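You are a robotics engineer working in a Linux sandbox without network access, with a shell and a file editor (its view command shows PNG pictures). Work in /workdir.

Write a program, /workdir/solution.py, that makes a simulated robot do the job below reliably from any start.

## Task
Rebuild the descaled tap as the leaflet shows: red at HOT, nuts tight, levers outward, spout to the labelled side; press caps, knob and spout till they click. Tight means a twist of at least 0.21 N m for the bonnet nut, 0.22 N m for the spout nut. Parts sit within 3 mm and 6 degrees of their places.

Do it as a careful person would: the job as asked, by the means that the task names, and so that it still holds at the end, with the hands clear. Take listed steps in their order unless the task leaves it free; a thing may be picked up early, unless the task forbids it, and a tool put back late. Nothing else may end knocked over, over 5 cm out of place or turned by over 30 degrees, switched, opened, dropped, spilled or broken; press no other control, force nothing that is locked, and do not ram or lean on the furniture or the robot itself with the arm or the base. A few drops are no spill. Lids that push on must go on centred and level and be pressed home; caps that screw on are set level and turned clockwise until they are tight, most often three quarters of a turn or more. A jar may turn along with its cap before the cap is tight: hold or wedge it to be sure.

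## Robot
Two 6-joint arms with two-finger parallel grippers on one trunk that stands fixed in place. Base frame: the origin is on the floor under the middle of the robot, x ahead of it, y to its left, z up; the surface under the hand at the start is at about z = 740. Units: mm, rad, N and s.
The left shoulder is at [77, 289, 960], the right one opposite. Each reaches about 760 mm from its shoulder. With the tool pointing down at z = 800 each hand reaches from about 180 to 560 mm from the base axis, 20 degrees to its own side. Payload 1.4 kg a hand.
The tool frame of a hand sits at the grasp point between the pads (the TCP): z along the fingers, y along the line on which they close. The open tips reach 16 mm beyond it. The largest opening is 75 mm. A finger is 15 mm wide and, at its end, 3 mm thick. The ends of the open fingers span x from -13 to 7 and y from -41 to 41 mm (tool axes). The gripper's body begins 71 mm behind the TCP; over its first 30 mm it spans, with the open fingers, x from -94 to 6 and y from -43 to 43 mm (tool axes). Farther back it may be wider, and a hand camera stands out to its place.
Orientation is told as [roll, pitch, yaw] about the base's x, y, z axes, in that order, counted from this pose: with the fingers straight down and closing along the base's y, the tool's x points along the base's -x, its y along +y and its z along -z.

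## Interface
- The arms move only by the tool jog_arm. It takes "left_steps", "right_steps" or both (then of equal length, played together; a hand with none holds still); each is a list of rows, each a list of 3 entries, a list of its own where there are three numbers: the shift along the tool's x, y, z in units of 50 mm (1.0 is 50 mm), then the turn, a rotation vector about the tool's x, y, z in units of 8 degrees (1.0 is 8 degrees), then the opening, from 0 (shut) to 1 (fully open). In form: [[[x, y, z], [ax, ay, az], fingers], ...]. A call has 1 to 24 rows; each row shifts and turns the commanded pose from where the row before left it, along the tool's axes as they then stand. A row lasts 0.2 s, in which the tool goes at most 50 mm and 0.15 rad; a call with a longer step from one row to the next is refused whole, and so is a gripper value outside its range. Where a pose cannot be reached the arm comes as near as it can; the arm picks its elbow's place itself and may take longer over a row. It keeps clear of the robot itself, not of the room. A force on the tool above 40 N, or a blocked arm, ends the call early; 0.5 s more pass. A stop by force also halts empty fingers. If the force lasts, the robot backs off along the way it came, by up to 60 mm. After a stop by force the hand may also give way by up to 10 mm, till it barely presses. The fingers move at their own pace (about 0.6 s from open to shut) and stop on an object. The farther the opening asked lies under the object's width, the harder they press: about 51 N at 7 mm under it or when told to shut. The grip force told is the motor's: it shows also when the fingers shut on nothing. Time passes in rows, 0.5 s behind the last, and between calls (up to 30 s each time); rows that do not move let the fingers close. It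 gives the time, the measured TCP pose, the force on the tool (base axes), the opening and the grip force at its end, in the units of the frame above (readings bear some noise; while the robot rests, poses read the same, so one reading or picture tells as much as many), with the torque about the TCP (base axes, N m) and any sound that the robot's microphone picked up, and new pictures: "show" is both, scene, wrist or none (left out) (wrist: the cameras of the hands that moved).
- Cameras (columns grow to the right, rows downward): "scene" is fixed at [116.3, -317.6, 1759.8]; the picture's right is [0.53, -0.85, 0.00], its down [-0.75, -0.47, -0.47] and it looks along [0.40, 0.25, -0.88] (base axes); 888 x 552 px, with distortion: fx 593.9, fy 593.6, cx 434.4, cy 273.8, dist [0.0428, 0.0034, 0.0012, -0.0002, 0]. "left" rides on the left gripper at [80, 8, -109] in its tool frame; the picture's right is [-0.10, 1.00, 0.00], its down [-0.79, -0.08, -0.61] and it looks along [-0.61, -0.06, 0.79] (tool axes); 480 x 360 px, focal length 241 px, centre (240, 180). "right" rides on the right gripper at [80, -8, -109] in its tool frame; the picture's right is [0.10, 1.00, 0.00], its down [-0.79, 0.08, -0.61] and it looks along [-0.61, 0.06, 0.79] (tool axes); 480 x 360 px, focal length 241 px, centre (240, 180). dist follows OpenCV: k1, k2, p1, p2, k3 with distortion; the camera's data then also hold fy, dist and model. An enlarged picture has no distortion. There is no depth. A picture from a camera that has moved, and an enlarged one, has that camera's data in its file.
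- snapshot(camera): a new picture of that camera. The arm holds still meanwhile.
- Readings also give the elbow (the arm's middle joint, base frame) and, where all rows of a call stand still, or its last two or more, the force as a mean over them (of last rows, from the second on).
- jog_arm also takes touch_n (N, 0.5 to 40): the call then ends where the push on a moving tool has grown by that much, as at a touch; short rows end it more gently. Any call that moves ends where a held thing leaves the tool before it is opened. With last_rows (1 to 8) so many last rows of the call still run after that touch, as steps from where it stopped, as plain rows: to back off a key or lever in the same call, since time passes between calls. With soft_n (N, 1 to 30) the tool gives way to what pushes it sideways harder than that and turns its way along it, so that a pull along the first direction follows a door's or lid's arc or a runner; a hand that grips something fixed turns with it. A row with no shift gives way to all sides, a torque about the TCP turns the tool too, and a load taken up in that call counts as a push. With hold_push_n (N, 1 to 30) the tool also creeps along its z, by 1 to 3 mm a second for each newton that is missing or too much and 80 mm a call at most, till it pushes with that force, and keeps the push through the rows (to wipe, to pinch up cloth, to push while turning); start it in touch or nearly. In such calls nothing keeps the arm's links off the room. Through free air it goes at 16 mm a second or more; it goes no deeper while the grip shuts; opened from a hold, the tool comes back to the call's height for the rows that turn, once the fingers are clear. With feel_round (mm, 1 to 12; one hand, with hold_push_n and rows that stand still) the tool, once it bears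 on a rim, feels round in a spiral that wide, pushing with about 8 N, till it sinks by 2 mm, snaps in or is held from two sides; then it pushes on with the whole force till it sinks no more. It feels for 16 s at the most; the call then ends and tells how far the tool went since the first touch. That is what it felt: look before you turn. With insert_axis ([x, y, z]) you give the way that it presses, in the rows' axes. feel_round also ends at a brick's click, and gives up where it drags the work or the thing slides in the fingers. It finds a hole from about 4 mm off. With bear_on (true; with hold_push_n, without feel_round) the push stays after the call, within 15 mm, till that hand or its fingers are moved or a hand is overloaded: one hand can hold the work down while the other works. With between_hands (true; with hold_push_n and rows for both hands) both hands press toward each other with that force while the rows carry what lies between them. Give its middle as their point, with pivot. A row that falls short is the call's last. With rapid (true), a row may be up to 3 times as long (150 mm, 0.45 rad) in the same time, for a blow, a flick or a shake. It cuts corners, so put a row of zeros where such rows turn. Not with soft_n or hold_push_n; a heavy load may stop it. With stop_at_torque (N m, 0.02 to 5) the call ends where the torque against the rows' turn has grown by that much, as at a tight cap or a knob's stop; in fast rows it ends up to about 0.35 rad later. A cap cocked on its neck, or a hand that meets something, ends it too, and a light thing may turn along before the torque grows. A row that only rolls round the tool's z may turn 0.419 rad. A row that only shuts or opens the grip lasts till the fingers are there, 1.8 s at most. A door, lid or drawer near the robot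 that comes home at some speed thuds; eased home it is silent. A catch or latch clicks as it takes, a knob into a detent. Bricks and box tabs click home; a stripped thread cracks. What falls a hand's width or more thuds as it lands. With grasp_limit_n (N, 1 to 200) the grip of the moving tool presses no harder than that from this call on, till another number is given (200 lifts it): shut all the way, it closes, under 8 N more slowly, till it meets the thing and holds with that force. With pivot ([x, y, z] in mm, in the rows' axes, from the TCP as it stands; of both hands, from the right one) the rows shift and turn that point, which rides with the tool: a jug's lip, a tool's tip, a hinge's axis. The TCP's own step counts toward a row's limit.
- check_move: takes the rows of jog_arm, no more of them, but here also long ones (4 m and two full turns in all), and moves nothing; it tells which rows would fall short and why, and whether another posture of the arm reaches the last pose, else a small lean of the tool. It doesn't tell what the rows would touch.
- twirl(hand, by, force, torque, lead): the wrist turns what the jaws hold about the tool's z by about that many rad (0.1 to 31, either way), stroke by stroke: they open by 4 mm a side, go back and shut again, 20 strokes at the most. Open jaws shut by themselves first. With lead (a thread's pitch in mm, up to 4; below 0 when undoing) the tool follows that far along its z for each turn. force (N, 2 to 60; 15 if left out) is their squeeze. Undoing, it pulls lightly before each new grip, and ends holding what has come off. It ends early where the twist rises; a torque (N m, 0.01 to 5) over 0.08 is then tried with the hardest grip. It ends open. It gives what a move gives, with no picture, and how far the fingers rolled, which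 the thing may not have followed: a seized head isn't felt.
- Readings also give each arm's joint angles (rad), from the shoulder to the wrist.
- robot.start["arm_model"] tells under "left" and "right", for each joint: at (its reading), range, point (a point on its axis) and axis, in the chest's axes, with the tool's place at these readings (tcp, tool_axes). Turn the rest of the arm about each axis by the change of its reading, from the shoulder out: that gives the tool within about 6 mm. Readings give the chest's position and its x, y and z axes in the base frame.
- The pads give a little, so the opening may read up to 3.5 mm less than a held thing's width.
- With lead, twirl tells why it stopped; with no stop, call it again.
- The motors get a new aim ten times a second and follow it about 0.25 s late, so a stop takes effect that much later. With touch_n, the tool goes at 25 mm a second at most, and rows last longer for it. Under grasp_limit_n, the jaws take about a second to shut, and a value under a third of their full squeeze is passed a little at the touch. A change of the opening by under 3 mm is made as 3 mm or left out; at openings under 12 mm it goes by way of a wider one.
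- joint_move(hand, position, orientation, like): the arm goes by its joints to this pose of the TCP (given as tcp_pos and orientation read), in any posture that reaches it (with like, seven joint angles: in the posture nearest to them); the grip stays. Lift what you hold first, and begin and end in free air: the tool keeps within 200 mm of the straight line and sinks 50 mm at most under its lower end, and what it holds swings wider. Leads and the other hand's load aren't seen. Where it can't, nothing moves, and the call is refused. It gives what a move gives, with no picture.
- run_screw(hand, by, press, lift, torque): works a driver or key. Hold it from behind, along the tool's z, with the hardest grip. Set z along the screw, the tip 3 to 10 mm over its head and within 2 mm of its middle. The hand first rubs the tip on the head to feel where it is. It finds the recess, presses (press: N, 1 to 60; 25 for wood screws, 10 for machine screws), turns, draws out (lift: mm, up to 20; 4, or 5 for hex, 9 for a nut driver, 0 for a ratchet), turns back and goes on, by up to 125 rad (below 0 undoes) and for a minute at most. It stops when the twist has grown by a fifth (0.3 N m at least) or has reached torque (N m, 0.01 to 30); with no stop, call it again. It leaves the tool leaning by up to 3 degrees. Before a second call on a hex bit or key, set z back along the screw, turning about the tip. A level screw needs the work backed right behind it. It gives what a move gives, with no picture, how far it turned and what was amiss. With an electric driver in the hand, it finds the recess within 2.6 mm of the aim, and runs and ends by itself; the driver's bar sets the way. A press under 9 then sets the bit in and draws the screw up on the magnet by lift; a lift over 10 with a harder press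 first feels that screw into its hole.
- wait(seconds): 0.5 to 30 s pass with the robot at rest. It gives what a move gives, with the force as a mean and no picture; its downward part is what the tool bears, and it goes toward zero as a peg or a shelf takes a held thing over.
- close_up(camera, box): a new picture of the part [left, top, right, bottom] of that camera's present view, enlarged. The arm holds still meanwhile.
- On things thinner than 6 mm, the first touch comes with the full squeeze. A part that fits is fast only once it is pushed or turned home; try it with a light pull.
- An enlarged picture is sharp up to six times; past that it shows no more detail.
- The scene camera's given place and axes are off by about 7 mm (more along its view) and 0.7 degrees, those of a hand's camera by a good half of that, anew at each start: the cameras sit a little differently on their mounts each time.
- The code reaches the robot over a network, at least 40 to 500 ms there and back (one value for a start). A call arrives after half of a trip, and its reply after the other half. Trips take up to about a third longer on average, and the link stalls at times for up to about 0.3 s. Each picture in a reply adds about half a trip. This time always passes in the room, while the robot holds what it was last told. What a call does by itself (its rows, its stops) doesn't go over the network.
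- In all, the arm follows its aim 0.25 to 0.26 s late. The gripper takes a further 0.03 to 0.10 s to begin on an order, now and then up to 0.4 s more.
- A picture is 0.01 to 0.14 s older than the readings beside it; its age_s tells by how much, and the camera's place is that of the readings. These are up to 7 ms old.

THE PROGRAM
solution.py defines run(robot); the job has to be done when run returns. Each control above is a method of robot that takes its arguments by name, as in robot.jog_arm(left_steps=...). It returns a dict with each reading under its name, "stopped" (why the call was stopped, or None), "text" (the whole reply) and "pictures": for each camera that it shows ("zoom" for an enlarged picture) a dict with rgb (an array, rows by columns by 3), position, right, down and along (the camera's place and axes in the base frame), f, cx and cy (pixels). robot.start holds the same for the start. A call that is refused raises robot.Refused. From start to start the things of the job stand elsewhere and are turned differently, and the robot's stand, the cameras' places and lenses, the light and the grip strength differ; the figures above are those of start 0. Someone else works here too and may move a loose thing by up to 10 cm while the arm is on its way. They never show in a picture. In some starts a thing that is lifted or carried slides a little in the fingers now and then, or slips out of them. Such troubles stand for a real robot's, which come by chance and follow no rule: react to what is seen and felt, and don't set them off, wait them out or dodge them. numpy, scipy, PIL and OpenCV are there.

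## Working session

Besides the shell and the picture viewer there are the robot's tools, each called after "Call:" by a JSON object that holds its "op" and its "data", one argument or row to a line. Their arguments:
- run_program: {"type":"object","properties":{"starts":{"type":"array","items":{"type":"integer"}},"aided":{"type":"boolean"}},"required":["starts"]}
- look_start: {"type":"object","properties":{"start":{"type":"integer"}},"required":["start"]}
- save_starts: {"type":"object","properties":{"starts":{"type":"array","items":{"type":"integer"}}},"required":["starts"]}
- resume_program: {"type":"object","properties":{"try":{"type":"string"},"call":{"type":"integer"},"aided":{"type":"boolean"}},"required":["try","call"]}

Start 0 reads:
t: 0.0
left_tcp_pos: [313.9, 108.5, 989.4]
left_orientation: [-0.019, -0.002, -0.012]
left_contact_force: [-0.8, -0.1, -0.6]
left_wrist_torque: [-0.02, 0.02, 0.0]
left_width: 75.0
left_grasp_force: 0.1
left_joint angles: [0.565, 0.309, 0.0, 1.431, 1.391, 1.555, 0.552]
left_elbow: [145.2, 246.1, 1212.2]
right_tcp_pos: [314.0, -112.1, 988.1]
right_orientation: [0.017, -0.007, 0.016]
right_contact_force: [-0.1, 0.5, 0.4]
right_wrist_torque: [0.04, -0.05, 0.02]
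right_width: 75.0
right_grasp_force: 0.0
right_joint angles: [0.56, 0.297, 0.0, 1.449, 1.379, 1.56, 0.545]
right_elbow: [142.1, -248.1, 1212.1]
chest position: [0.1, 0.1, 960.1]
chest axes: [[1.0, -0.0004, 0.0], [0.0004, 1.0, 0.0], [0.0, 0.0, 1.0]]
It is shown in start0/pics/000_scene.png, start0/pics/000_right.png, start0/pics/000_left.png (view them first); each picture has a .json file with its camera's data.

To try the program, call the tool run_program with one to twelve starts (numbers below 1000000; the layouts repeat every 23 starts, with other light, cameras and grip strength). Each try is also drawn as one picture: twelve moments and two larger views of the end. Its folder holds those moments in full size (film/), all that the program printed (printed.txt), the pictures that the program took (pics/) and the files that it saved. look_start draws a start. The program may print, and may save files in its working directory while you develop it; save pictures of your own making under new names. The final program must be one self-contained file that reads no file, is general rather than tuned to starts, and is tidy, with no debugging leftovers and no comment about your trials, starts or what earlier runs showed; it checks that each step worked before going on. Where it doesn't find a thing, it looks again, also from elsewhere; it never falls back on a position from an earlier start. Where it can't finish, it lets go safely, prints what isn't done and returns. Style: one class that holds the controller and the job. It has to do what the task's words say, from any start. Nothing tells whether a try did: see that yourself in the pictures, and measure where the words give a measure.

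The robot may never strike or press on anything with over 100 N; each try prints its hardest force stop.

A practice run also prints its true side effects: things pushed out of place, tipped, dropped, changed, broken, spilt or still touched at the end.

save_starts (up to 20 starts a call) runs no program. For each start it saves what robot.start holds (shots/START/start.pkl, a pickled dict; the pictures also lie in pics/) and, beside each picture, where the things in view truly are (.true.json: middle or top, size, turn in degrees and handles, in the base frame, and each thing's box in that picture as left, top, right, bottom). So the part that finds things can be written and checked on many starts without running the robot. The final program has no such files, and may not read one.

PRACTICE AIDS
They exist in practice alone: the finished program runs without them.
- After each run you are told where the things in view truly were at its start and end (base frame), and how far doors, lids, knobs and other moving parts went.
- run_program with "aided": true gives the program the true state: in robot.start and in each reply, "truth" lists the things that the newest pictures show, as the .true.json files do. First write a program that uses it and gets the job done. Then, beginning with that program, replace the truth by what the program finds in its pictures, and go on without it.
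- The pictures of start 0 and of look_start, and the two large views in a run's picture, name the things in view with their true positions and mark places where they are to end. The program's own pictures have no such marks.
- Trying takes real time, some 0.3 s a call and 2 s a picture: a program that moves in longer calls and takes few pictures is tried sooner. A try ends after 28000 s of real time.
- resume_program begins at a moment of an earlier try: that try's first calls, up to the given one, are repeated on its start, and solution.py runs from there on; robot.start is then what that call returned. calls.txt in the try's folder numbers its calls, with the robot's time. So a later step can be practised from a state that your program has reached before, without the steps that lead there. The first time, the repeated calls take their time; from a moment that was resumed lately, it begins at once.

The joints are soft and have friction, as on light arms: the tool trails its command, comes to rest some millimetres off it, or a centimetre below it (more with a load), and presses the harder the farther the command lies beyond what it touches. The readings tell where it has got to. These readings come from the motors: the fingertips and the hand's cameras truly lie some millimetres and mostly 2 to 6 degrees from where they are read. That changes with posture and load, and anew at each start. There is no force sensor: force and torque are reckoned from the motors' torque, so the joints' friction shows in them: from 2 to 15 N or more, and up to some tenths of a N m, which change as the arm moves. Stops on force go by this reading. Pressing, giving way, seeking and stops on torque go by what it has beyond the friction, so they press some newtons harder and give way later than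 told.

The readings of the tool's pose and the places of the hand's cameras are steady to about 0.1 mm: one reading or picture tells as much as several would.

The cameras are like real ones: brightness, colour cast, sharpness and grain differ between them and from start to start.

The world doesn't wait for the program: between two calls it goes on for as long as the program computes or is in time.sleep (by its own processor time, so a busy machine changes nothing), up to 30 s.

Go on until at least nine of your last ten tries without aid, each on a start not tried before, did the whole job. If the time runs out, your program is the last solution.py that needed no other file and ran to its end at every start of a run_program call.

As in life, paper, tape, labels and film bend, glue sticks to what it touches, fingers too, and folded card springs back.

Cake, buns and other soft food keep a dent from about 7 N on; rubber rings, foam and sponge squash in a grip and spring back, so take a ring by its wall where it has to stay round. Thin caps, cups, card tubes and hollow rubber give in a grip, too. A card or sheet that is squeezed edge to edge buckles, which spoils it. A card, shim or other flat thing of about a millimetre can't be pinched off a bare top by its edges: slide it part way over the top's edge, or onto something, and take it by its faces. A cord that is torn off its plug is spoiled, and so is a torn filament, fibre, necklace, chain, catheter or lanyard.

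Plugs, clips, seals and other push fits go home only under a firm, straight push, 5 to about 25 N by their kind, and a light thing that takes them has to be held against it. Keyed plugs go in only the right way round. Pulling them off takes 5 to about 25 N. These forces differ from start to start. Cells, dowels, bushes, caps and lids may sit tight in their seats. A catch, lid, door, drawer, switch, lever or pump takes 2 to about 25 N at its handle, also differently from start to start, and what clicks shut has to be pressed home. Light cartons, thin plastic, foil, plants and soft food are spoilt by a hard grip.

```bash
cd /workdir && ls -laR . | head -50 && cat start0/pics/*.json && nproc && free -g && python3 -V
```

```text
.:
total 16
drwxr-xr-x  4 agent agent 4096 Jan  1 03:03 .
drwxr-xr-x 22 root  root  4096 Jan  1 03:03 ..
drwxr-xr-x  2 agent agent 4096 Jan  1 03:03 pics
drwxr-xr-x  3 agent agent 4096 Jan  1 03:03 start0

./pics:
total 8
drwxr-xr-x 2 agent agent 4096 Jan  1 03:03 .
drwxr-xr-x 4 agent agent 4096 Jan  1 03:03 ..

./start0:
total 12
drwxr-xr-x 3 agent agent 4096 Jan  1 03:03 .
drwxr-xr-x 4 agent agent 4096 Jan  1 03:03 ..
drwxr-xr-x 2 agent agent 4096 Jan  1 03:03 pics

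./start0/pics:
total 1168
drwxr-xr-x 2 agent agent   4096 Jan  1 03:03 .
drwxr-xr-x 3 agent agent   4096 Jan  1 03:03 ..
-rw-r--r-- 1 agent agent    197 Jan  1  1970 000_left.json
-rw-r--r-- 1 agent agent 201040 Jan  1  1970 000_left.png
-rw-r--r-- 1 agent agent    197 Jan  1  1970 000_right.json
-rw-r--r-- 1 agent agent 253490 Jan  1  1970 000_right.png
-rw-r--r-- 1 agent agent    273 Jan  1  1970 000_scene.json
-rw-r--r-- 1 agent agent 714446 Jan  1  1970 000_scene.png
{"position": [234.3, 119.7, 1098.4], "right": [0.1104, 0.9937, -0.0191], "down": [0.7843, -0.0753, 0.6157], "along": [0.6104, -0.083, -0.7878], "f": 240.9, "cx": 240.0, "cy": 180.0, "age_s": 0.051}{"position": [233.3, -123.1, 1096.1], "right": [-0.1128, 0.9935, 0.0163], "down": [0.7801, 0.0784, 0.6207], "along": [0.6154, 0.0827, -0.7839], "f": 240.9, "cx": 240.0, "cy": 180.0, "age_s": 0.042}{"position": [116.3, -317.6, 1759.8], "right": [0.5275, -0.8496, 0.0], "down": [-0.7517, -0.4667, -0.466], "along": [0.3959, 0.2458, -0.8848], "f": 593.9, "cx": 434.4, "cy": 273.8, "fy": 593.6, "dist": [0.0428, 0.0034, 0.0012, -0.0002, 0], "model": "radial", "age_s": 0.02}2
               total        used        free      shared  buff/cache   available
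Mem:               3           0           3           0           0           3
Swap:              0           0           0
Python 3.13.15
```

View /workdir/start0/pics/000_scene.png

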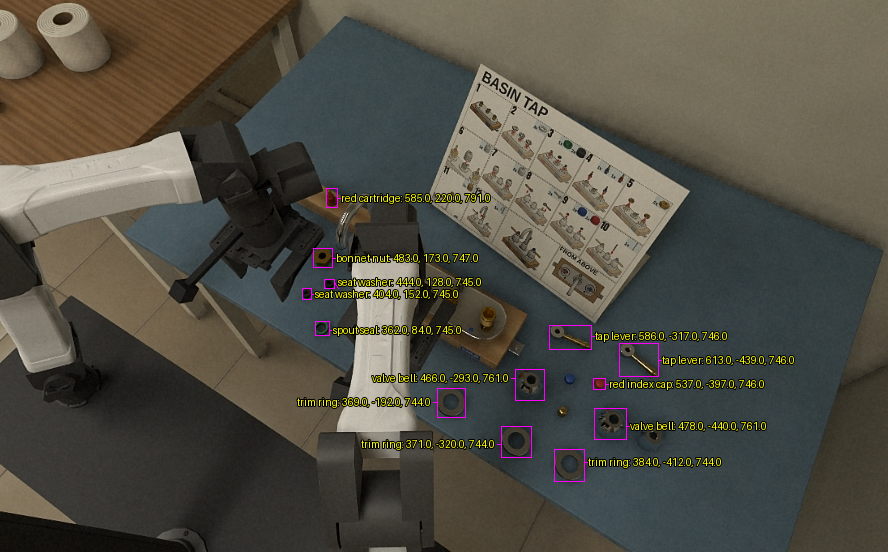

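View /workdir/start0/pics/000_right.png

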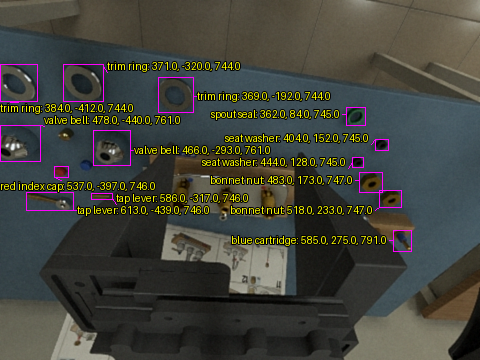

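View /workdir/start0/pics/000_left.png

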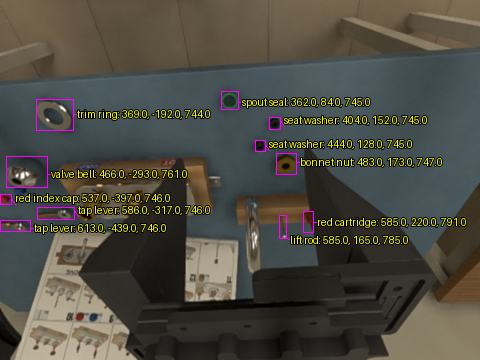

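Call:
{"op": "save_starts", "data": {
  "starts": [0,1,2,3,4,5,6,7,8,9,10,11]
}}

```text
shots/0: start.pkl, pics/000_scene.true.json, pics/000_right.true.json, pics/000_left.true.json
shots/1: start.pkl, pics/000_scene.true.json, pics/000_right.true.json, pics/000_left.true.json
shots/2: start.pkl, pics/000_scene.true.json, pics/000_right.true.json, pics/000_left.true.json
shots/3: start.pkl, pics/000_scene.true.json, pics/000_right.true.json, pics/000_left.true.json
shots/4: start.pkl, pics/000_scene.true.json, pics/000_right.true.json, pics/000_left.true.json
shots/5: start.pkl, pics/000_scene.true.json, pics/000_right.true.json, pics/000_left.true.json
shots/6: start.pkl, pics/000_scene.true.json, pics/000_right.true.json, pics/000_left.true.json
shots/7: start.pkl, pics/000_scene.true.json, pics/000_right.true.json, pics/000_left.true.json
shots/8: start.pkl, pics/000_scene.true.json, pics/000_right.true.json, pics/000_left.true.json
shots/9: start.pkl, pics/000_scene.true.json, pics/000_right.true.json, pics/000_left.true.json
shots/10: start.pkl, pics/000_scene.true.json, pics/000_right.true.json, pics/000_left.true.json
shots/11: start.pkl, pics/000_scene.true.json, pics/000_right.true.json, pics/000_left.true.json
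```

```bash
cd /workdir && ls -R shots/0 && for f in shots/0/pics/*.true.json; do echo $f; cat $f; echo; done; python3 -c "
import pickle,numpy as np
s=pickle.load(open('shots/0/start.pkl','rb'))
for k,v in s.items():
    if k=='pictures':
        for c,p in v.items(): print(c,{a:(b if a!='rgb' else b.shape) for a,b in p.items()})
    else: print(k,repr(v))
"; pip list 2>/dev/null
```

```text
shots/0:
pics
start.pkl

shots/0/pics:
000_left.json
000_left.png
000_left.true.json
000_right.json
000_right.png
000_right.true.json
000_scene.json
000_scene.png
000_scene.true.json
shots/0/pics/000_left.true.json
{"time_s": 0.0, "things": [{"name": "trim ring", "centre": [369.0, -192.0, 744.0], "size": [49.0, 49.0, 8.0], "yaw": -80.0, "tilt": 0, "foot_top_z": [740.0, 748.0], "box": [36, 99, 73, 130]}, {"name": "trim ring", "centre": [371.0, -320.0, 744.0], "size": [49.0, 49.0, 8.0], "yaw": -101.0, "tilt": 0, "foot_top_z": [740.0, 748.0]}, {"name": "trim ring", "centre": [384.0, -412.0, 744.0], "size": [49.0, 49.0, 8.0], "yaw": -81.0, "tilt": 0, "foot_top_z": [740.0, 748.0]}, {"name": "seat washer", "centre": [444.0, 128.0, 745.0], "size": [17.0, 17.0, 10.0], "yaw": -129.0, "tilt": 0, "foot_top_z": [740.0, 750.0], "box": [255, 140, 265, 151]}, {"name": "red cartridge", "centre": [585.0, 220.0, 791.0], "size": [23.0, 23.0, 54.0], "yaw": -90.0, "tilt": 0, "foot_top_z": [764.0, 818.0], "box": [303, 211, 313, 232]}, {"name": "valve bell", "centre": [466.0, -293.0, 761.0], "size": [47.0, 47.0, 42.0], "yaw": -101.0, "tilt": 0, "foot_top_z": [740.0, 782.0], "box": [6, 156, 47, 187]}, {"name": "tap lever", "centre": [586.0, -317.0, 746.0], "size": [78.0, 25.0, 13.0], "yaw": -84.0, "tilt": 0, "foot_top_z": [740.0, 753.0], "box": [37, 207, 74, 219]}, {"name": "seat washer", "centre": [404.0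, 152.0, 745.0], "size": [17.0, 17.0, 10.0], "yaw": -96.0, "tilt": 0, "foot_top_z": [740.0, 750.0], "box": [269, 117, 280, 129]}, {"name": "blue cartridge", "centre": [585.0, 275.0, 791.0], "size": [23.0, 23.0, 54.0], "yaw": -90.0, "tilt": 0, "foot_top_z": [764.0, 818.0]}, {"name": "valve bell", "centre": [478.0, -440.0, 761.0], "size": [47.0, 47.0, 42.0], "yaw": -72.0, "tilt": 0, "foot_top_z": [740.0, 782.0]}, {"name": "tap lever", "centre": [613.0, -439.0, 746.0], "size": [78.0, 25.0, 13.0], "yaw": -103.0, "tilt": 0, "foot_top_z": [740.0, 753.0], "box": [0, 220, 30, 231]}, {"name": "spout seal", "centre": [362.0, 84.0, 745.0], "size": [25.0, 25.0, 10.0], "yaw": -57.0, "tilt": 0, "foot_top_z": [740.0, 750.0], "box": [221, 91, 238, 109]}, {"name": "lift rod", "centre": [585.0, 165.0, 785.0], "size": [6.0, 6.0, 90.0], "yaw": -90.0, "tilt": 0, "foot_top_z": [740.0, 830.0], "box": [279, 215, 286, 238]}, {"name": "bonnet nut", "centre": [483.0, 173.0, 747.0], "size": [32.0, 37.0, 14.0], "yaw": -93.0, "tilt": 0, "foot_top_z": [740.0, 754.0], "box": [276, 153, 296, 174]}, {"name": "red index cap", "centre": [537.0, -397.0, 746.0], "size": [18.0, 18.0, 12.0], "yaw": -108.0, "tilt": 0, "foot_top_z": [740.0, 752.0], "box": [0, 194, 11, 204]}, {"name": "bonnet nut", "centre": [518.0, 233.0, 747.0], "size": [32.0, 37.0, 14.0], "yaw": -111.0, "tilt": 0, "foot_top_z": [740.0, 754.0]}]}
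shots/0/pics/000_right.true.json
{"time_s": 0.0, "things": [{"name": "trim ring", "centre": [369.0, -192.0, 744.0], "size": [49.0, 49.0, 8.0], "yaw": -80.0, "tilt": 0, "foot_top_z": [740.0, 748.0], "box": [158, 77, 193, 112]}, {"name": "trim ring", "centre": [371.0, -320.0, 744.0], "size": [49.0, 49.0, 8.0], "yaw": -101.0, "tilt": 0, "foot_top_z": [740.0, 748.0], "box": [63, 64, 103, 101]}, {"name": "trim ring", "centre": [384.0, -412.0, 744.0], "size": [49.0, 49.0, 8.0], "yaw": -81.0, "tilt": 0, "foot_top_z": [740.0, 748.0], "box": [0, 64, 37, 101]}, {"name": "seat washer", "centre": [444.0, 128.0, 745.0], "size": [17.0, 17.0, 10.0], "yaw": -129.0, "tilt": 0, "foot_top_z": [740.0, 750.0], "box": [352, 157, 363, 167]}, {"name": "red cartridge", "centre": [585.0, 220.0, 791.0], "size": [23.0, 23.0, 54.0], "yaw": -90.0, "tilt": 0, "foot_top_z": [764.0, 818.0]}, {"name": "valve bell", "centre": [466.0, -293.0, 761.0], "size": [47.0, 47.0, 42.0], "yaw": -101.0, "tilt": 0, "foot_top_z": [740.0, 782.0], "box": [93, 130, 130, 165]}, {"name": "tap lever", "centre": [586.0, -317.0, 746.0], "size": [78.0, 25.0, 13.0], "yaw": -84.0, "tilt": 0, "foot_top_z": [740.0, 753.0], "box": [91, 193, 112, 199]}, {"name": "seat washer", "centre": [404.0, 152.0, 745.0], "size": [17.0, 17.0, 10.0], "yaw": -96.0, "tilt": 0, "foot_top_z": [740.0, 750.0], "box": [375, 139, 388, 150]}, {"name": "blue cartridge", "centre": [585.0, 275.0, 791.0], "size": [23.0, 23.0, 54.0], "yaw": -90.0, "tilt": 0, "foot_top_z": [764.0, 818.0], "box": [393, 230, 411, 251]}, {"name": "valve bell", "centre": [478.0, -440.0, 761.0], "size": [47.0, 47.0, 42.0], "yaw": -72.0, "tilt": 0, "foot_top_z": [740.0, 782.0], "box": [0, 125, 40, 161]}, {"name": "tap lever", "centre": [613.0, -439.0, 746.0], "size": [78.0, 25.0, 13.0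], "yaw": -103.0, "tilt": 0, "foot_top_z": [740.0, 753.0], "box": [26, 192, 73, 210]}, {"name": "spout seal", "centre": [362.0, 84.0, 745.0], "size": [25.0, 25.0, 10.0], "yaw": -57.0, "tilt": 0, "foot_top_z": [740.0, 750.0], "box": [346, 107, 365, 125]}, {"name": "lift rod", "centre": [585.0, 165.0, 785.0], "size": [6.0, 6.0, 90.0], "yaw": -90.0, "tilt": 0, "foot_top_z": [740.0, 830.0]}, {"name": "bonnet nut", "centre": [483.0, 173.0, 747.0], "size": [32.0, 37.0, 14.0], "yaw": -93.0, "tilt": 0, "foot_top_z": [740.0, 754.0], "box": [359, 172, 382, 192]}, {"name": "red index cap", "centre": [537.0, -397.0, 746.0], "size": [18.0, 18.0, 12.0], "yaw": -108.0, "tilt": 0, "foot_top_z": [740.0, 752.0], "box": [54, 166, 68, 177]}, {"name": "bonnet nut", "centre": [518.0, 233.0, 747.0], "size": [32.0, 37.0, 14.0], "yaw": -111.0, "tilt": 0, "foot_top_z": [740.0, 754.0], "box": [379, 190, 401, 207]}]}
shots/0/pics/000_scene.true.json
{"time_s": 0.0, "things": [{"name": "trim ring", "centre": [369.0, -192.0, 744.0], "size": [49.0, 49.0, 8.0], "yaw": -80.0, "tilt": 0, "foot_top_z": [740.0, 748.0], "box": [437, 388, 465, 417]}, {"name": "trim ring", "centre": [371.0, -320.0, 744.0], "size": [49.0, 49.0, 8.0], "yaw": -101.0, "tilt": 0, "foot_top_z": [740.0, 748.0], "box": [501, 426, 531, 457]}, {"name": "trim ring", "centre": [384.0, -412.0, 744.0], "size": [49.0, 49.0, 8.0], "yaw": -81.0, "tilt": 0, "foot_top_z": [740.0, 748.0], "box": [554, 449, 584, 481]}, {"name": "seat washer", "centre": [444.0, 128.0, 745.0], "size": [17.0, 17.0, 10.0], "yaw": -129.0, "tilt": 0, "foot_top_z": [740.0, 750.0], "box": [324, 279, 334, 288]}, {"name": "red cartridge", "centre": [585.0, 220.0, 791.0], "size": [23.0, 23.0, 54.0], "yaw": -90.0, "tilt": 0, "foot_top_z": [764.0, 818.0], "box": [326, 188, 337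, 207]}, {"name": "valve bell", "centre": [466.0, -293.0, 761.0], "size": [47.0, 47.0, 42.0], "yaw": -101.0, "tilt": 0, "foot_top_z": [740.0, 782.0], "box": [515, 369, 544, 400]}, {"name": "tap lever", "centre": [586.0, -317.0, 746.0], "size": [78.0, 25.0, 13.0], "yaw": -84.0, "tilt": 0, "foot_top_z": [740.0, 753.0], "box": [549, 325, 591, 349]}, {"name": "seat washer", "centre": [404.0, 152.0, 745.0], "size": [17.0, 17.0, 10.0], "yaw": -96.0, "tilt": 0, "foot_top_z": [740.0, 750.0], "box": [302, 288, 311, 299]}, {"name": "blue cartridge", "centre": [585.0, 275.0, 791.0], "size": [23.0, 23.0, 54.0], "yaw": -90.0, "tilt": 0, "foot_top_z": [764.0, 818.0]}, {"name": "valve bell", "centre": [478.0, -440.0, 761.0], "size": [47.0, 47.0, 42.0], "yaw": -72.0, "tilt": 0, "foot_top_z": [740.0, 782.0], "box": [594, 408, 626, 439]}, {"name": "tap lever", "centre": [613.0, -439.0, 746.0], "size": [78.0, 25.0, 13.0], "yaw": -103.0, "tilt": 0, "foot_top_z": [740.0, 753.0], "box": [619, 343, 658, 376]}, {"name": "spout seal", "centre": [362.0, 84.0, 745.0], "size": [25.0, 25.0, 10.0], "yaw": -57.0, "tilt": 0, "foot_top_z": [740.0, 750.0], "box": [315, 321, 329, 335]}, {"name": "lift rod", "centre": [585.0, 165.0, 785.0], "size": [6.0, 6.0, 90.0], "yaw": -90.0, "tilt": 0, "foot_top_z": [740.0, 830.0]}, {"name": "bonnet nut", "centre": [483.0, 173.0, 747.0], "size": [32.0, 37.0, 14.0], "yaw": -93.0, "tilt": 0, "foot_top_z": [740.0, 754.0], "box": [313, 248, 332, 267]}, {"name": "red index cap", "centre": [537.0, -397.0, 746.0], "size": [18.0, 18.0, 12.0], "yaw": -108.0, "tilt": 0, "foot_top_z": [740.0, 752.0], "box": [593, 378, 605, 389]}, {"name": "bonnet nut", "centre": [518.0, 233.0, 747.0], "size": [32.0, 37.0, 14.0], "yaw": -111.0, "tilt": 0, "foot_top_z": [740.0, 754.0]}]}
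stopped None
text 't: 0.0\nleft_tcp_pos: [313.9, 108.5, 989.4]\nleft_orientation: [-0.019, -0.002, -0.012]\nleft_contact_force: [-0.8, -0.1, -0.6]\nleft_wrist_torque: [-0.02, 0.02, 0.0]\nleft_width: 75.0\nleft_grasp_force: 0.1\nleft_joint angles: [0.565, 0.309, 0.0, 1.431, 1.391, 1.555, 0.552]\nleft_elbow: [145.2, 246.1, 1212.2]\nright_tcp_pos: [314.0, -112.1, 988.1]\nright_orientation: [0.017, -0.007, 0.016]\nright_contact_force: [-0.1, 0.5, 0.4]\nright_wrist_torque: [0.04, -0.05, 0.02]\nright_width: 75.0\nright_grasp_force: 0.0\nright_joint angles: [0.56, 0.297, 0.0, 1.449, 1.379, 1.56, 0.545]\nright_elbow: [142.1, -248.1, 1212.1]\nchest position: [0.1, 0.1, 960.1]\nchest axes: [[1.0, -0.0004, 0.0], [0.0004, 1.0, 0.0], [0.0, 0.0, 1.0]]'
t 0.0
left_tcp_pos [313.9, 108.5, 989.4]
left_orientation [-0.019, -0.002, -0.012]
left_contact_force [-0.8, -0.1, -0.6]
left_wrist_torque [-0.02, 0.02, 0.0]
left_width 75.0
left_grasp_force 0.1
left_joint angles [0.565, 0.309, 0.0, 1.431, 1.391, 1.555, 0.552]
left_elbow [145.2, 246.1, 1212.2]
right_tcp_pos [314.0, -112.1, 988.1]
right_orientation [0.017, -0.007, 0.016]
right_contact_force [-0.1, 0.5, 0.4]
right_wrist_torque [0.04, -0.05, 0.02]
right_width 75.0
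right_grasp_force 0.0
right_joint angles [0.56, 0.297, 0.0, 1.449, 1.379, 1.56, 0.545]
right_elbow [142.1, -248.1, 1212.1]
chest position [0.1, 0.1, 960.1]
chest axes [[1.0, -0.0004, 0.0], [0.0004, 1.0, 0.0], [0.0, 0.0, 1.0]]
scene {'position': array([ 116.3, -317.6, 1759.8]), 'right': array([ 0.5275, -0.8496,  0.    ]), 'down': array([-0.7517, -0.4667, -0.466 ]), 'along': array([ 0.3959,  0.2458, -0.8848]), 'f': 593.9, 'cx': 434.4, 'cy': 273.8, 'fy': 593.6, 'dist': array([ 0.0428,  0.0034,  0.0012, -0.0002,  0.    ]), 'model': 'radial', 'age_s': 0.02, 'rgb': (552, 888, 3)}
right {'position': array([ 233.3, -123.1, 1096.1]), 'right': array([-0.1128,  0.9935,  0.0163]), 'down': array([0.7801, 0.0784, 0.6207]), 'along': array([ 0.6154,  0.0827, -0.7839]), 'f': 240.9, 'cx': 240.0, 'cy': 180.0, 'age_s': 0.042, 'rgb': (360, 480, 3)}
left {'position': array([ 234.3,  119.7, 1098.4]), 'right': array([ 0.1104,  0.9937, -0.0191]), 'down': array([ 0.7843, -0.0753,  0.6157]), 'along': array([ 0.6104, -0.083 , -0.7878]), 'f': 240.9, 'cx': 240.0, 'cy': 180.0, 'age_s': 0.051, 'rgb': (360, 480, 3)}
arm_model {'left': {'at': [0.56461, 0.30823, 0.0, 1.43065, 1.39155, 1.55474, 0.55222], 'range': [[-2.58309, 3.01942], [-1.53589, 2.05949], [0.0, 0.0], [0.03491, 3.05433], [-1.53589, 1.53589], [0.03491, 3.10669], [-2.05949, 2.05949]], 'point': [[60.0, 300.0, -40.9], [76.9, 289.3, 0.0], [76.9, 289.3, 0.0], [144.5, 246.4, 251.6], [357.1, 111.8, 269.7], [391.2, 90.2, 196.1], [357.8, 110.7, 160.4]], 'axis': [[0.0, 0.0, -1.0], [0.5351, 0.8448, 0.0], [0.0, 0.0, 0.0], [0.5351, 0.8448, 0.0], [0.5351, 0.8448, 0.0], [0.8447, -0.5351, 0.011], [-0.0007, 0.0195, 0.9998]], 'slides': [False, False, False, False, False, False, False], 'tcp': [313.9, 108.7, 29.4], 'tool_axes': [[-0.9999, 0.0125, -0.001], [0.0125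, 0.9997, -0.0195], [0.0007, -0.0195, -0.9998]]}, 'right': {'at': [0.5599, 0.29758, 0.0, 1.44915, 1.37951, 1.55963, 0.54384], 'range': [[-2.58309, 3.01942], [-1.53589, 2.05949], [0.0, 0.0], [0.03491, 3.05433], [-1.53589, 1.53589], [0.03491, 3.10669], [-2.05949, 2.05949]], 'point': [[60.0, -300.0, -40.9], [76.9, -289.4, 0.0], [76.9, -289.4, 0.0], [142.5, -248.3, 252.4], [355.8, -114.6, 268.6], [390.2, -93.0, 195.2], [357.0, -113.4, 159.3]], 'axis': [[0.0, 0.0, 1.0], [-0.531, 0.8473, 0.0], [0.0, 0.0, 0.0], [-0.531, 0.8473, 0.0], [-0.531, 0.8473, 0.0], [-0.8472, -0.531, -0.0153], [0.007, 0.0176, -0.9998]], 'slides': [False, False, False, False, False, False, False], 'tcp': [313.9, -111.8, 28.0], 'tool_axes': [[-0.9998, -0.0159, -0.0073], [-0.0161, 0.9997, 0.0175], [0.007, 0.0176, -0.9998]]}}
```

```bash
cd /workdir && python3 -c "
from PIL import Image
ims=[Image.open(f'shots/{i}/pics/000_scene.png') for i in range(1,7)]
W,H=ims[0].size
m=Image.new('RGB',(W*2,H*3))
for i,im in enumerate(ims): m.paste(im,((i%2)*W,(i//2)*H))
m.save('m.png')
"; python3 -m pip list 2>/dev/null; python3 -c "
import cv2,scipy,numpy;print(cv2.__version__,scipy.__version__,numpy.__version__)"; which gcc g++ cc; for i in 1 2 3 4 5 6; do cat shots/$i/pics/000_scene.json; echo; done
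```

```text
4.12.0 1.16.1 2.3.5
{"position": [349.9, -192.9, 1898.1], "right": [0.6335, -0.7738, 0.0], "down": [-0.7594, -0.6217, -0.1919], "along": [0.1485, 0.1216, -0.9814], "f": 583.4, "cx": 434.4, "cy": 273.8, "fy": 583.1, "dist": [0.0428, 0.0034, 0.0012, -0.0002, 0], "model": "radial", "age_s": 0.115}
{"position": [636.5, -834.7, 1431.2], "right": [0.9685, 0.249, 0.0], "down": [0.1604, -0.6239, -0.7649], "along": [-0.1905, 0.7408, -0.6442], "f": 483.2, "cx": 434.4, "cy": 273.8, "fy": 483.0, "dist": [0.0428, 0.0034, 0.0012, -0.0002, 0], "model": "radial", "age_s": 0.1}
{"position": [420.5, -308.1, 1800.9], "right": [0.8756, -0.4831, 0.0], "down": [-0.4646, -0.8421, -0.2738], "along": [0.1322, 0.2397, -0.9618], "f": 463.2, "cx": 434.4, "cy": 273.8, "fy": 463.0, "dist": [0.0428, 0.0034, 0.0012, -0.0002, 0], "model": "radial", "age_s": 0.05}
{"position": [290.7, -187.5, 1851.5], "right": [0.2225, -0.9749, 0.0], "down": [-0.9406, -0.2147, -0.263], "along": [0.2564, 0.0585, -0.9648], "f": 734.1, "cx": 434.4, "cy": 273.8, "fy": 733.8, "dist": [0.0428, 0.0034, 0.0012, -0.0002, 0], "model": "radial", "age_s": 0.083}
{"position": [228.7, -89.4, 1832.2], "right": [0.1754, -0.9845, 0.0], "down": [-0.9672, -0.1723, -0.1864], "along": [0.1835, 0.0327, -0.9825], "f": 618.6, "cx": 434.4, "cy": 273.8, "fy": 618.3, "dist": [0.0428, 0.0034, 0.0012, -0.0002, 0], "model": "radial", "age_s": 0.081}
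{"position": [248.2, -375.8, 1771.4], "right": [0.7358, -0.6773, 0.0], "down": [-0.6157, -0.6689, -0.4166], "along": [0.2821, 0.3065, -0.9091], "f": 517.4, "cx": 434.4, "cy": 273.8, "fy": 517.2, "dist": [0.0428, 0.0034, 0.0012, -0.0002, 0], "model": "radial", "age_s": 0.068}which: no gcc in (/usr/local/sbin:/usr/local/bin:/usr/sbin:/usr/bin:/sbin:/bin)
which: no g++ in (/usr/local/sbin:/usr/local/bin:/usr/sbin:/usr/bin:/sbin:/bin)
which: no cc in (/usr/local/sbin:/usr/local/bin:/usr/sbin:/usr/bin:/sbin:/bin)
```

View /workdir/m.png

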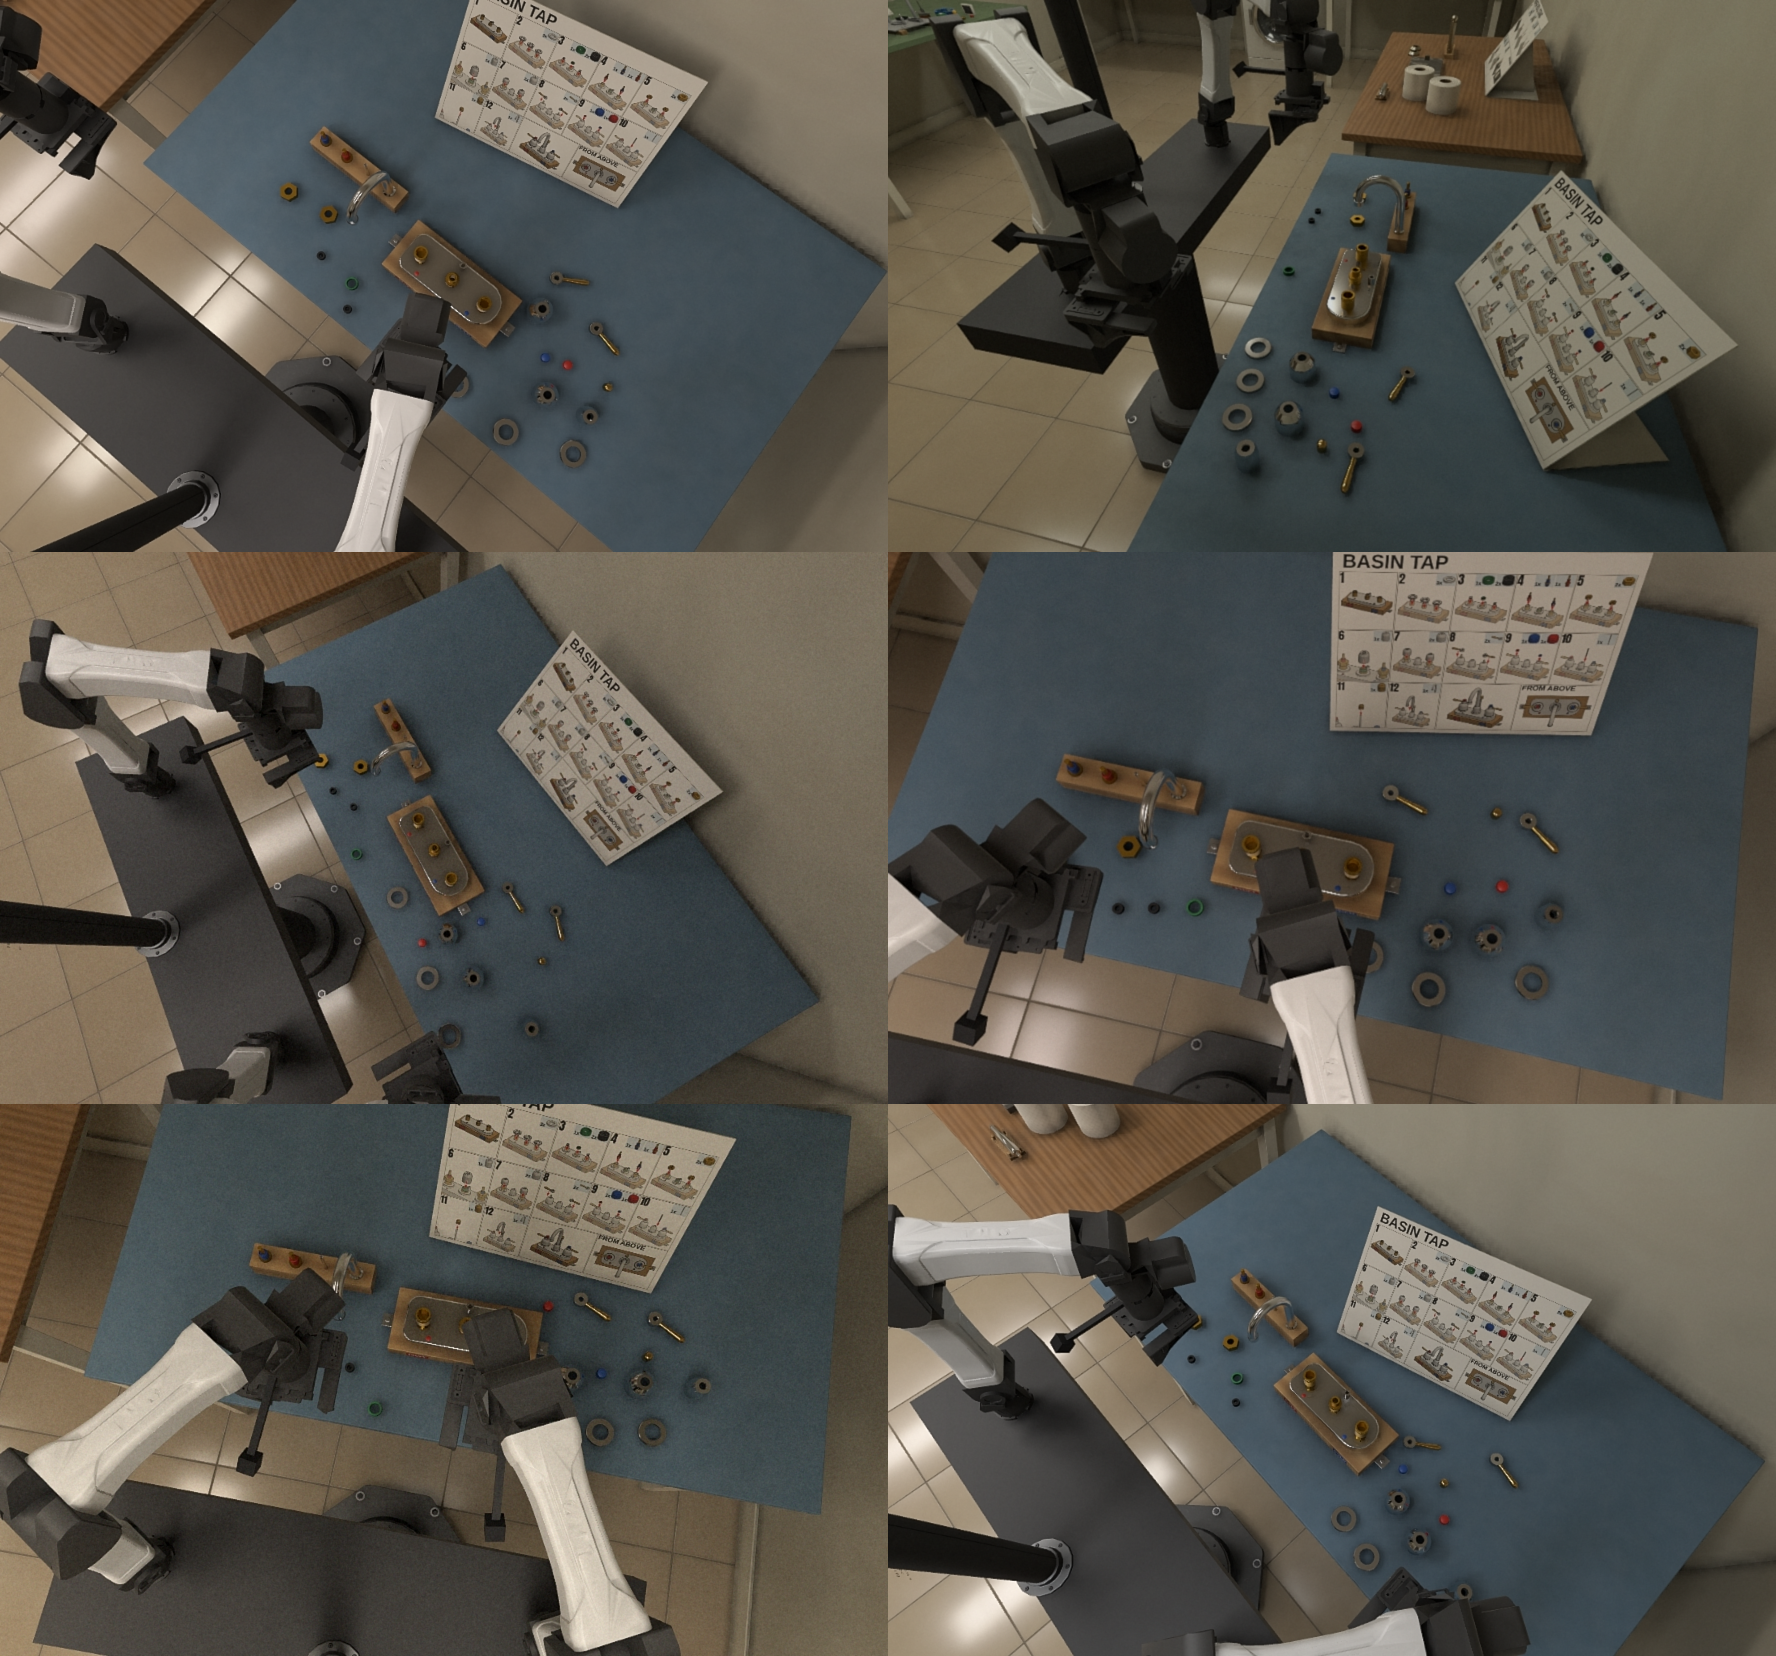

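```bash
cd /workdir && cat > solution.py <<'EOF'
import numpy as np, pickle
from PIL import Image
def run(robot):
    print({k:v for k,v in robot.start.items() if k not in('pictures','arm_model','text')})
    print([a for a in dir(robot) if not a.startswith('_')])
    r=robot.close_up(camera='scene',box=[430,0,780,200])
    print(r['text']); print({k:(v if k!='rgb' else v.shape) for k,v in r['pictures']['zoom'].items()})
    for (a,b) in [(440,10),(540,10),(640,10),(440,70),(540,70),(640,70),(440,115),(530,115),(610,115)]:
        r=robot.close_up(camera='scene',box=[a,b,a+130,b+80])
    r=robot.close_up(camera='scene',box=[160,190,330,310])
    r=robot.close_up(camera='scene',box=[310,245,520,375])
    r=robot.close_up(camera='scene',box=[480,220,700,350])
    r=robot.close_up(camera='scene',box=[480,330,700,470])
EOF
```

```text
(no output)
```

Call:
{"op": "run_program", "data": {
  "starts": [4],
  "aided": true
}}

```text
start 4: the program ran to its end; ended at 6 s after 14 calls; force stops 0; side effects: none; picture: runs/002_start4/film.png
truly, at the start (base frame, mm): trim ring middle [406.0, -224.0, 744.0], turned -99.0 degrees; trim ring middle [378.0, -322.0, 744.0], turned -89.0 degrees; trim ring middle [421.0, -468.0, 744.0], turned -68.0 degrees; seat washer middle [407.0, 106.0, 745.0], turned -110.0 degrees; red cartridge middle [585.0, 220.0, 791.0], turned -90.0 degrees; valve bell middle [456.0, -318.0, 761.0], turned -94.0 degrees; tap lever middle [654.0, -234.0, 746.0], turned -107.0 degrees; seat washer middle [395.0, 159.0, 745.0], turned -57.0 degrees; blue cartridge middle [585.0, 275.0, 791.0], turned -90.0 degrees; valve bell middle [466.0, -394.0, 761.0], turned -99.0 degrees; tap lever middle [647.0, -447.0, 746.0],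 turned -127.0 degrees; spout seal middle [421.0, 46.0, 745.0], turned -59.0 degrees; lift rod middle [585.0, 165.0, 785.0], turned -90.0 degrees; bonnet nut middle [490.0, 169.0, 747.0], turned -106.0 degrees; red index cap middle [553.0, -404.0, 746.0], turned -92.0 degrees; bonnet nut middle [437.0, 271.0, 747.0], turned -120.0 degrees
truly, at the end (base frame, mm): trim ring middle [406.0, -224.0, 744.0], turned -99.0 degrees; trim ring middle [378.0, -322.0, 744.0], turned -89.0 degrees; trim ring middle [421.0, -468.0, 744.0], turned -68.0 degrees; seat washer middle [407.0, 106.0, 745.0], turned -110.0 degrees; red cartridge middle [585.0, 220.0, 791.0], turned -90.0 degrees; valve bell middle [456.0, -318.0, 761.0], turned -94.0 degrees; tap lever middle [654.0, -234.0, 746.0], turned -107.0 degrees; seat washer middle [395.0, 159.0, 745.0], turned -57.0 degrees; blue cartridge middle [585.0, 275.0, 791.0], turned -90.0 degrees; valve bell middle [466.0, -394.0, 761.0], turned -99.0 degrees; tap lever middle [647.0, -447.0, 746.0], turned -127.0 degrees; spout seal middle [421.0, 46.0, 745.0], turned -59.0 degrees; lift rod middle [585.0, 165.0, 785.0], turned -90.0 degrees; bonnet nut middle [490.0, 169.0, 747.0], turned -106.0 degrees; red index cap middle [553.0, -404.0, 746.0], turned -92.0 degrees; bonnet nut middle [437.0, 271.0, 747.0], turned -120.0 degrees
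 8.0], 'yaw': -99.0, 'tilt': 0, 'foot_top_z': [740.0, 748.0]}, {'name': 'trim ring', 'centre': [378.0, -322.0, 744.0], 'size': [49.0, 49.0, 8.0], 'yaw': -89.0, 'tilt': 0, 'foot_top_z': [740.0, 748.0]}, {'name': 'trim ring', 'centre': [421.0, -468.0, 744.0], 'size': [49.0, 49.0, 8.0], 'yaw': -68.0, 'tilt': 0, 'foot_top_z': [740.0, 748.0]}, {'name': 'seat washer', 'centre': [407.0, 106.0, 745.0], 'size': [17.0, 17.0, 10.0], 'yaw': -110.0, 'tilt': 0, 'foot_top_z': [740.0, 750.0]}, {'name': 'red cartridge', 'centre': [585.0, 220.0, 791.0], 'size': [23.0, 23.0, 54.0], 'yaw': -90.0, 'tilt': 0, 'foot_top_z': [764.0, 818.0]}, {'name': 'valve bell', 'centre': [456.0, -318.0, 761.0], 'size': [47.0, 47.0, 42.0], 'yaw': -94.0, 'tilt': 0, 'foot_top_z': [740.0, 782.0]}, {'name': 'tap lever', 'centre': [654.0, -234.0, 746.0], 'size': [78.0, 25.0, 13.0], 'yaw': -107.0, 'tilt': 0, 'foot_top_z': [740.0, 753.0]}, {'name': 'seat washer', 'centre': [395.0, 159.0, 745.0], 'size': [17.0, 17.0, 10.0], 'yaw': -57.0, 'tilt': 0, 'foot_top_z': [740.0, 750.0]}, {'name': 'blue cartridge', 'centre': [585.0, 275.0, 791.0], 'size': [23.0, 23.0, 54.0], 'yaw': -90.0, 'tilt': 0, 'foot_top_z': [764.0, 818.0]}, {'name': 'valve bell', 'centre': [466.0, -394.0, 761.0], 'size': [47.0, 47.0, 42.0], 'yaw': -99.0, 'tilt': 0, 'foot_top_z': [740.0, 782.0]}, {'name': 'tap lever', 'centre': [647.0, -447.0, 746.0], 'size': [78.0, 25.0, 13.0], 'yaw': -127.0, 'tilt': 0, 'foot_top_z': [740.0, 753.0]}, {'name': 'spout seal', 'centre': [421.0, 46.0, 745.0], 'size': [25.0, 25.0, 10.0], 'yaw': -59.0, 'tilt': 0, 'foot_top_z': [740.0, 750.0]}, {'name': 'lift rod', 'centre': [585.0, 165.0, 785.0], 'size': [6.0, 6.0, 90.0], 'yaw': -90.0, 'tilt': 0, 'foot_top_z': [740.0, 830.0]}, {'name': 'bonnet nut', 'centre': [490.0, 169.0, 747.0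], 'size': [32.0, 37.0, 14.0], 'yaw': -106.0, 'tilt': 0, 'foot_top_z': [740.0, 754.0]}, {'name': 'red index cap', 'centre': [553.0, -404.0, 746.0], 'size': [18.0, 18.0, 12.0], 'yaw': -92.0, 'tilt': 0, 'foot_top_z': [740.0, 752.0]}, {'name': 'bonnet nut', 'centre': [437.0, 271.0, 747.0], 'size': [32.0, 37.0, 14.0], 'yaw': -120.0, 'tilt': 0, 'foot_top_z': [740.0, 754.0]}]}
['Refused', 'start']
2.56 times; it has an f, cx and cy of its own
{'position': array([ 290.7, -187.5, 1851.5]), 'right': array([ 0.2225, -0.9749,  0.    ]), 'down': array([-0.9406, -0.2147, -0.263 ]), 'along': array([ 0.2564,  0.0585, -0.9648]), 'f': 1879.8, 'cx': 11.1, 'cy': 711.5, 'age_s': 0.109, 'rgb': (549, 888, 3)}
```

```bash
cd /workdir && ls -R runs/002_start4 | head -70; cat runs/002_start4/calls.txt; python3 -c "
from PIL import Image
import glob
fs=sorted(glob.glob('runs/002_start4/pics/*zoom*.png'))
ims=[Image.open(f) for f in fs]
print([i.size for i in ims])
def mos(ims,name,n=2):
    W,H=888,552
    m=Image.new('RGB',(W*n,H*((len(ims)+n-1)//n)))
    for i,im in enumerate(ims): m.paste(im,((i%n)*W,(i//n)*H))
    m.save(name)
mos(ims[1:5],'m1.png');mos(ims[5:10],'m2.png');mos(ims[10:],'m3.png')
"
```

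```text
runs/002_start4:
calls.txt
film
film.png
pics
printed.txt
solution.py

runs/002_start4/film:
00_0s.png
01_0s.png
02_0s.png
03_5s.png
04_5s.png
05_5s.png
06_5s.png
07_5s.png
08_5s.png
09_6s.png
10_6s.png
11_6s.png

runs/002_start4/pics:
000_left.json
000_left.png
000_right.json
000_right.png
000_scene.json
000_scene.png
001_zoom.json
001_zoom.png
002_zoom.json
002_zoom.png
003_zoom.json
003_zoom.png
004_zoom.json
004_zoom.png
005_zoom.json
005_zoom.png
006_zoom.json
006_zoom.png
007_zoom.json
007_zoom.png
008_zoom.json
008_zoom.png
009_zoom.json
009_zoom.png
010_zoom.json
010_zoom.png
011_zoom.json
011_zoom.png
012_zoom.json
012_zoom.png
013_zoom.json
013_zoom.png
015_zoom.json
015_zoom.png
1 0.2 s close_up
2 0.6 s close_up
3 0.9 s close_up
4 1.4 s close_up
5 1.7 s close_up
6 2.1 s close_up
7 2.5 s close_up
8 3.1 s close_up
9 3.5 s close_up
10 3.9 s close_up
11 4.3 s close_up
12 4.7 s close_up
13 5.0 s close_up
14 5.4 s close_up
[(888, 549), (888, 549), (888, 549), (888, 549), (888, 549), (888, 549), (888, 549), (888, 549), (888, 549), (888, 549), (888, 549), (888, 549), (888, 549), (888, 549)]
```

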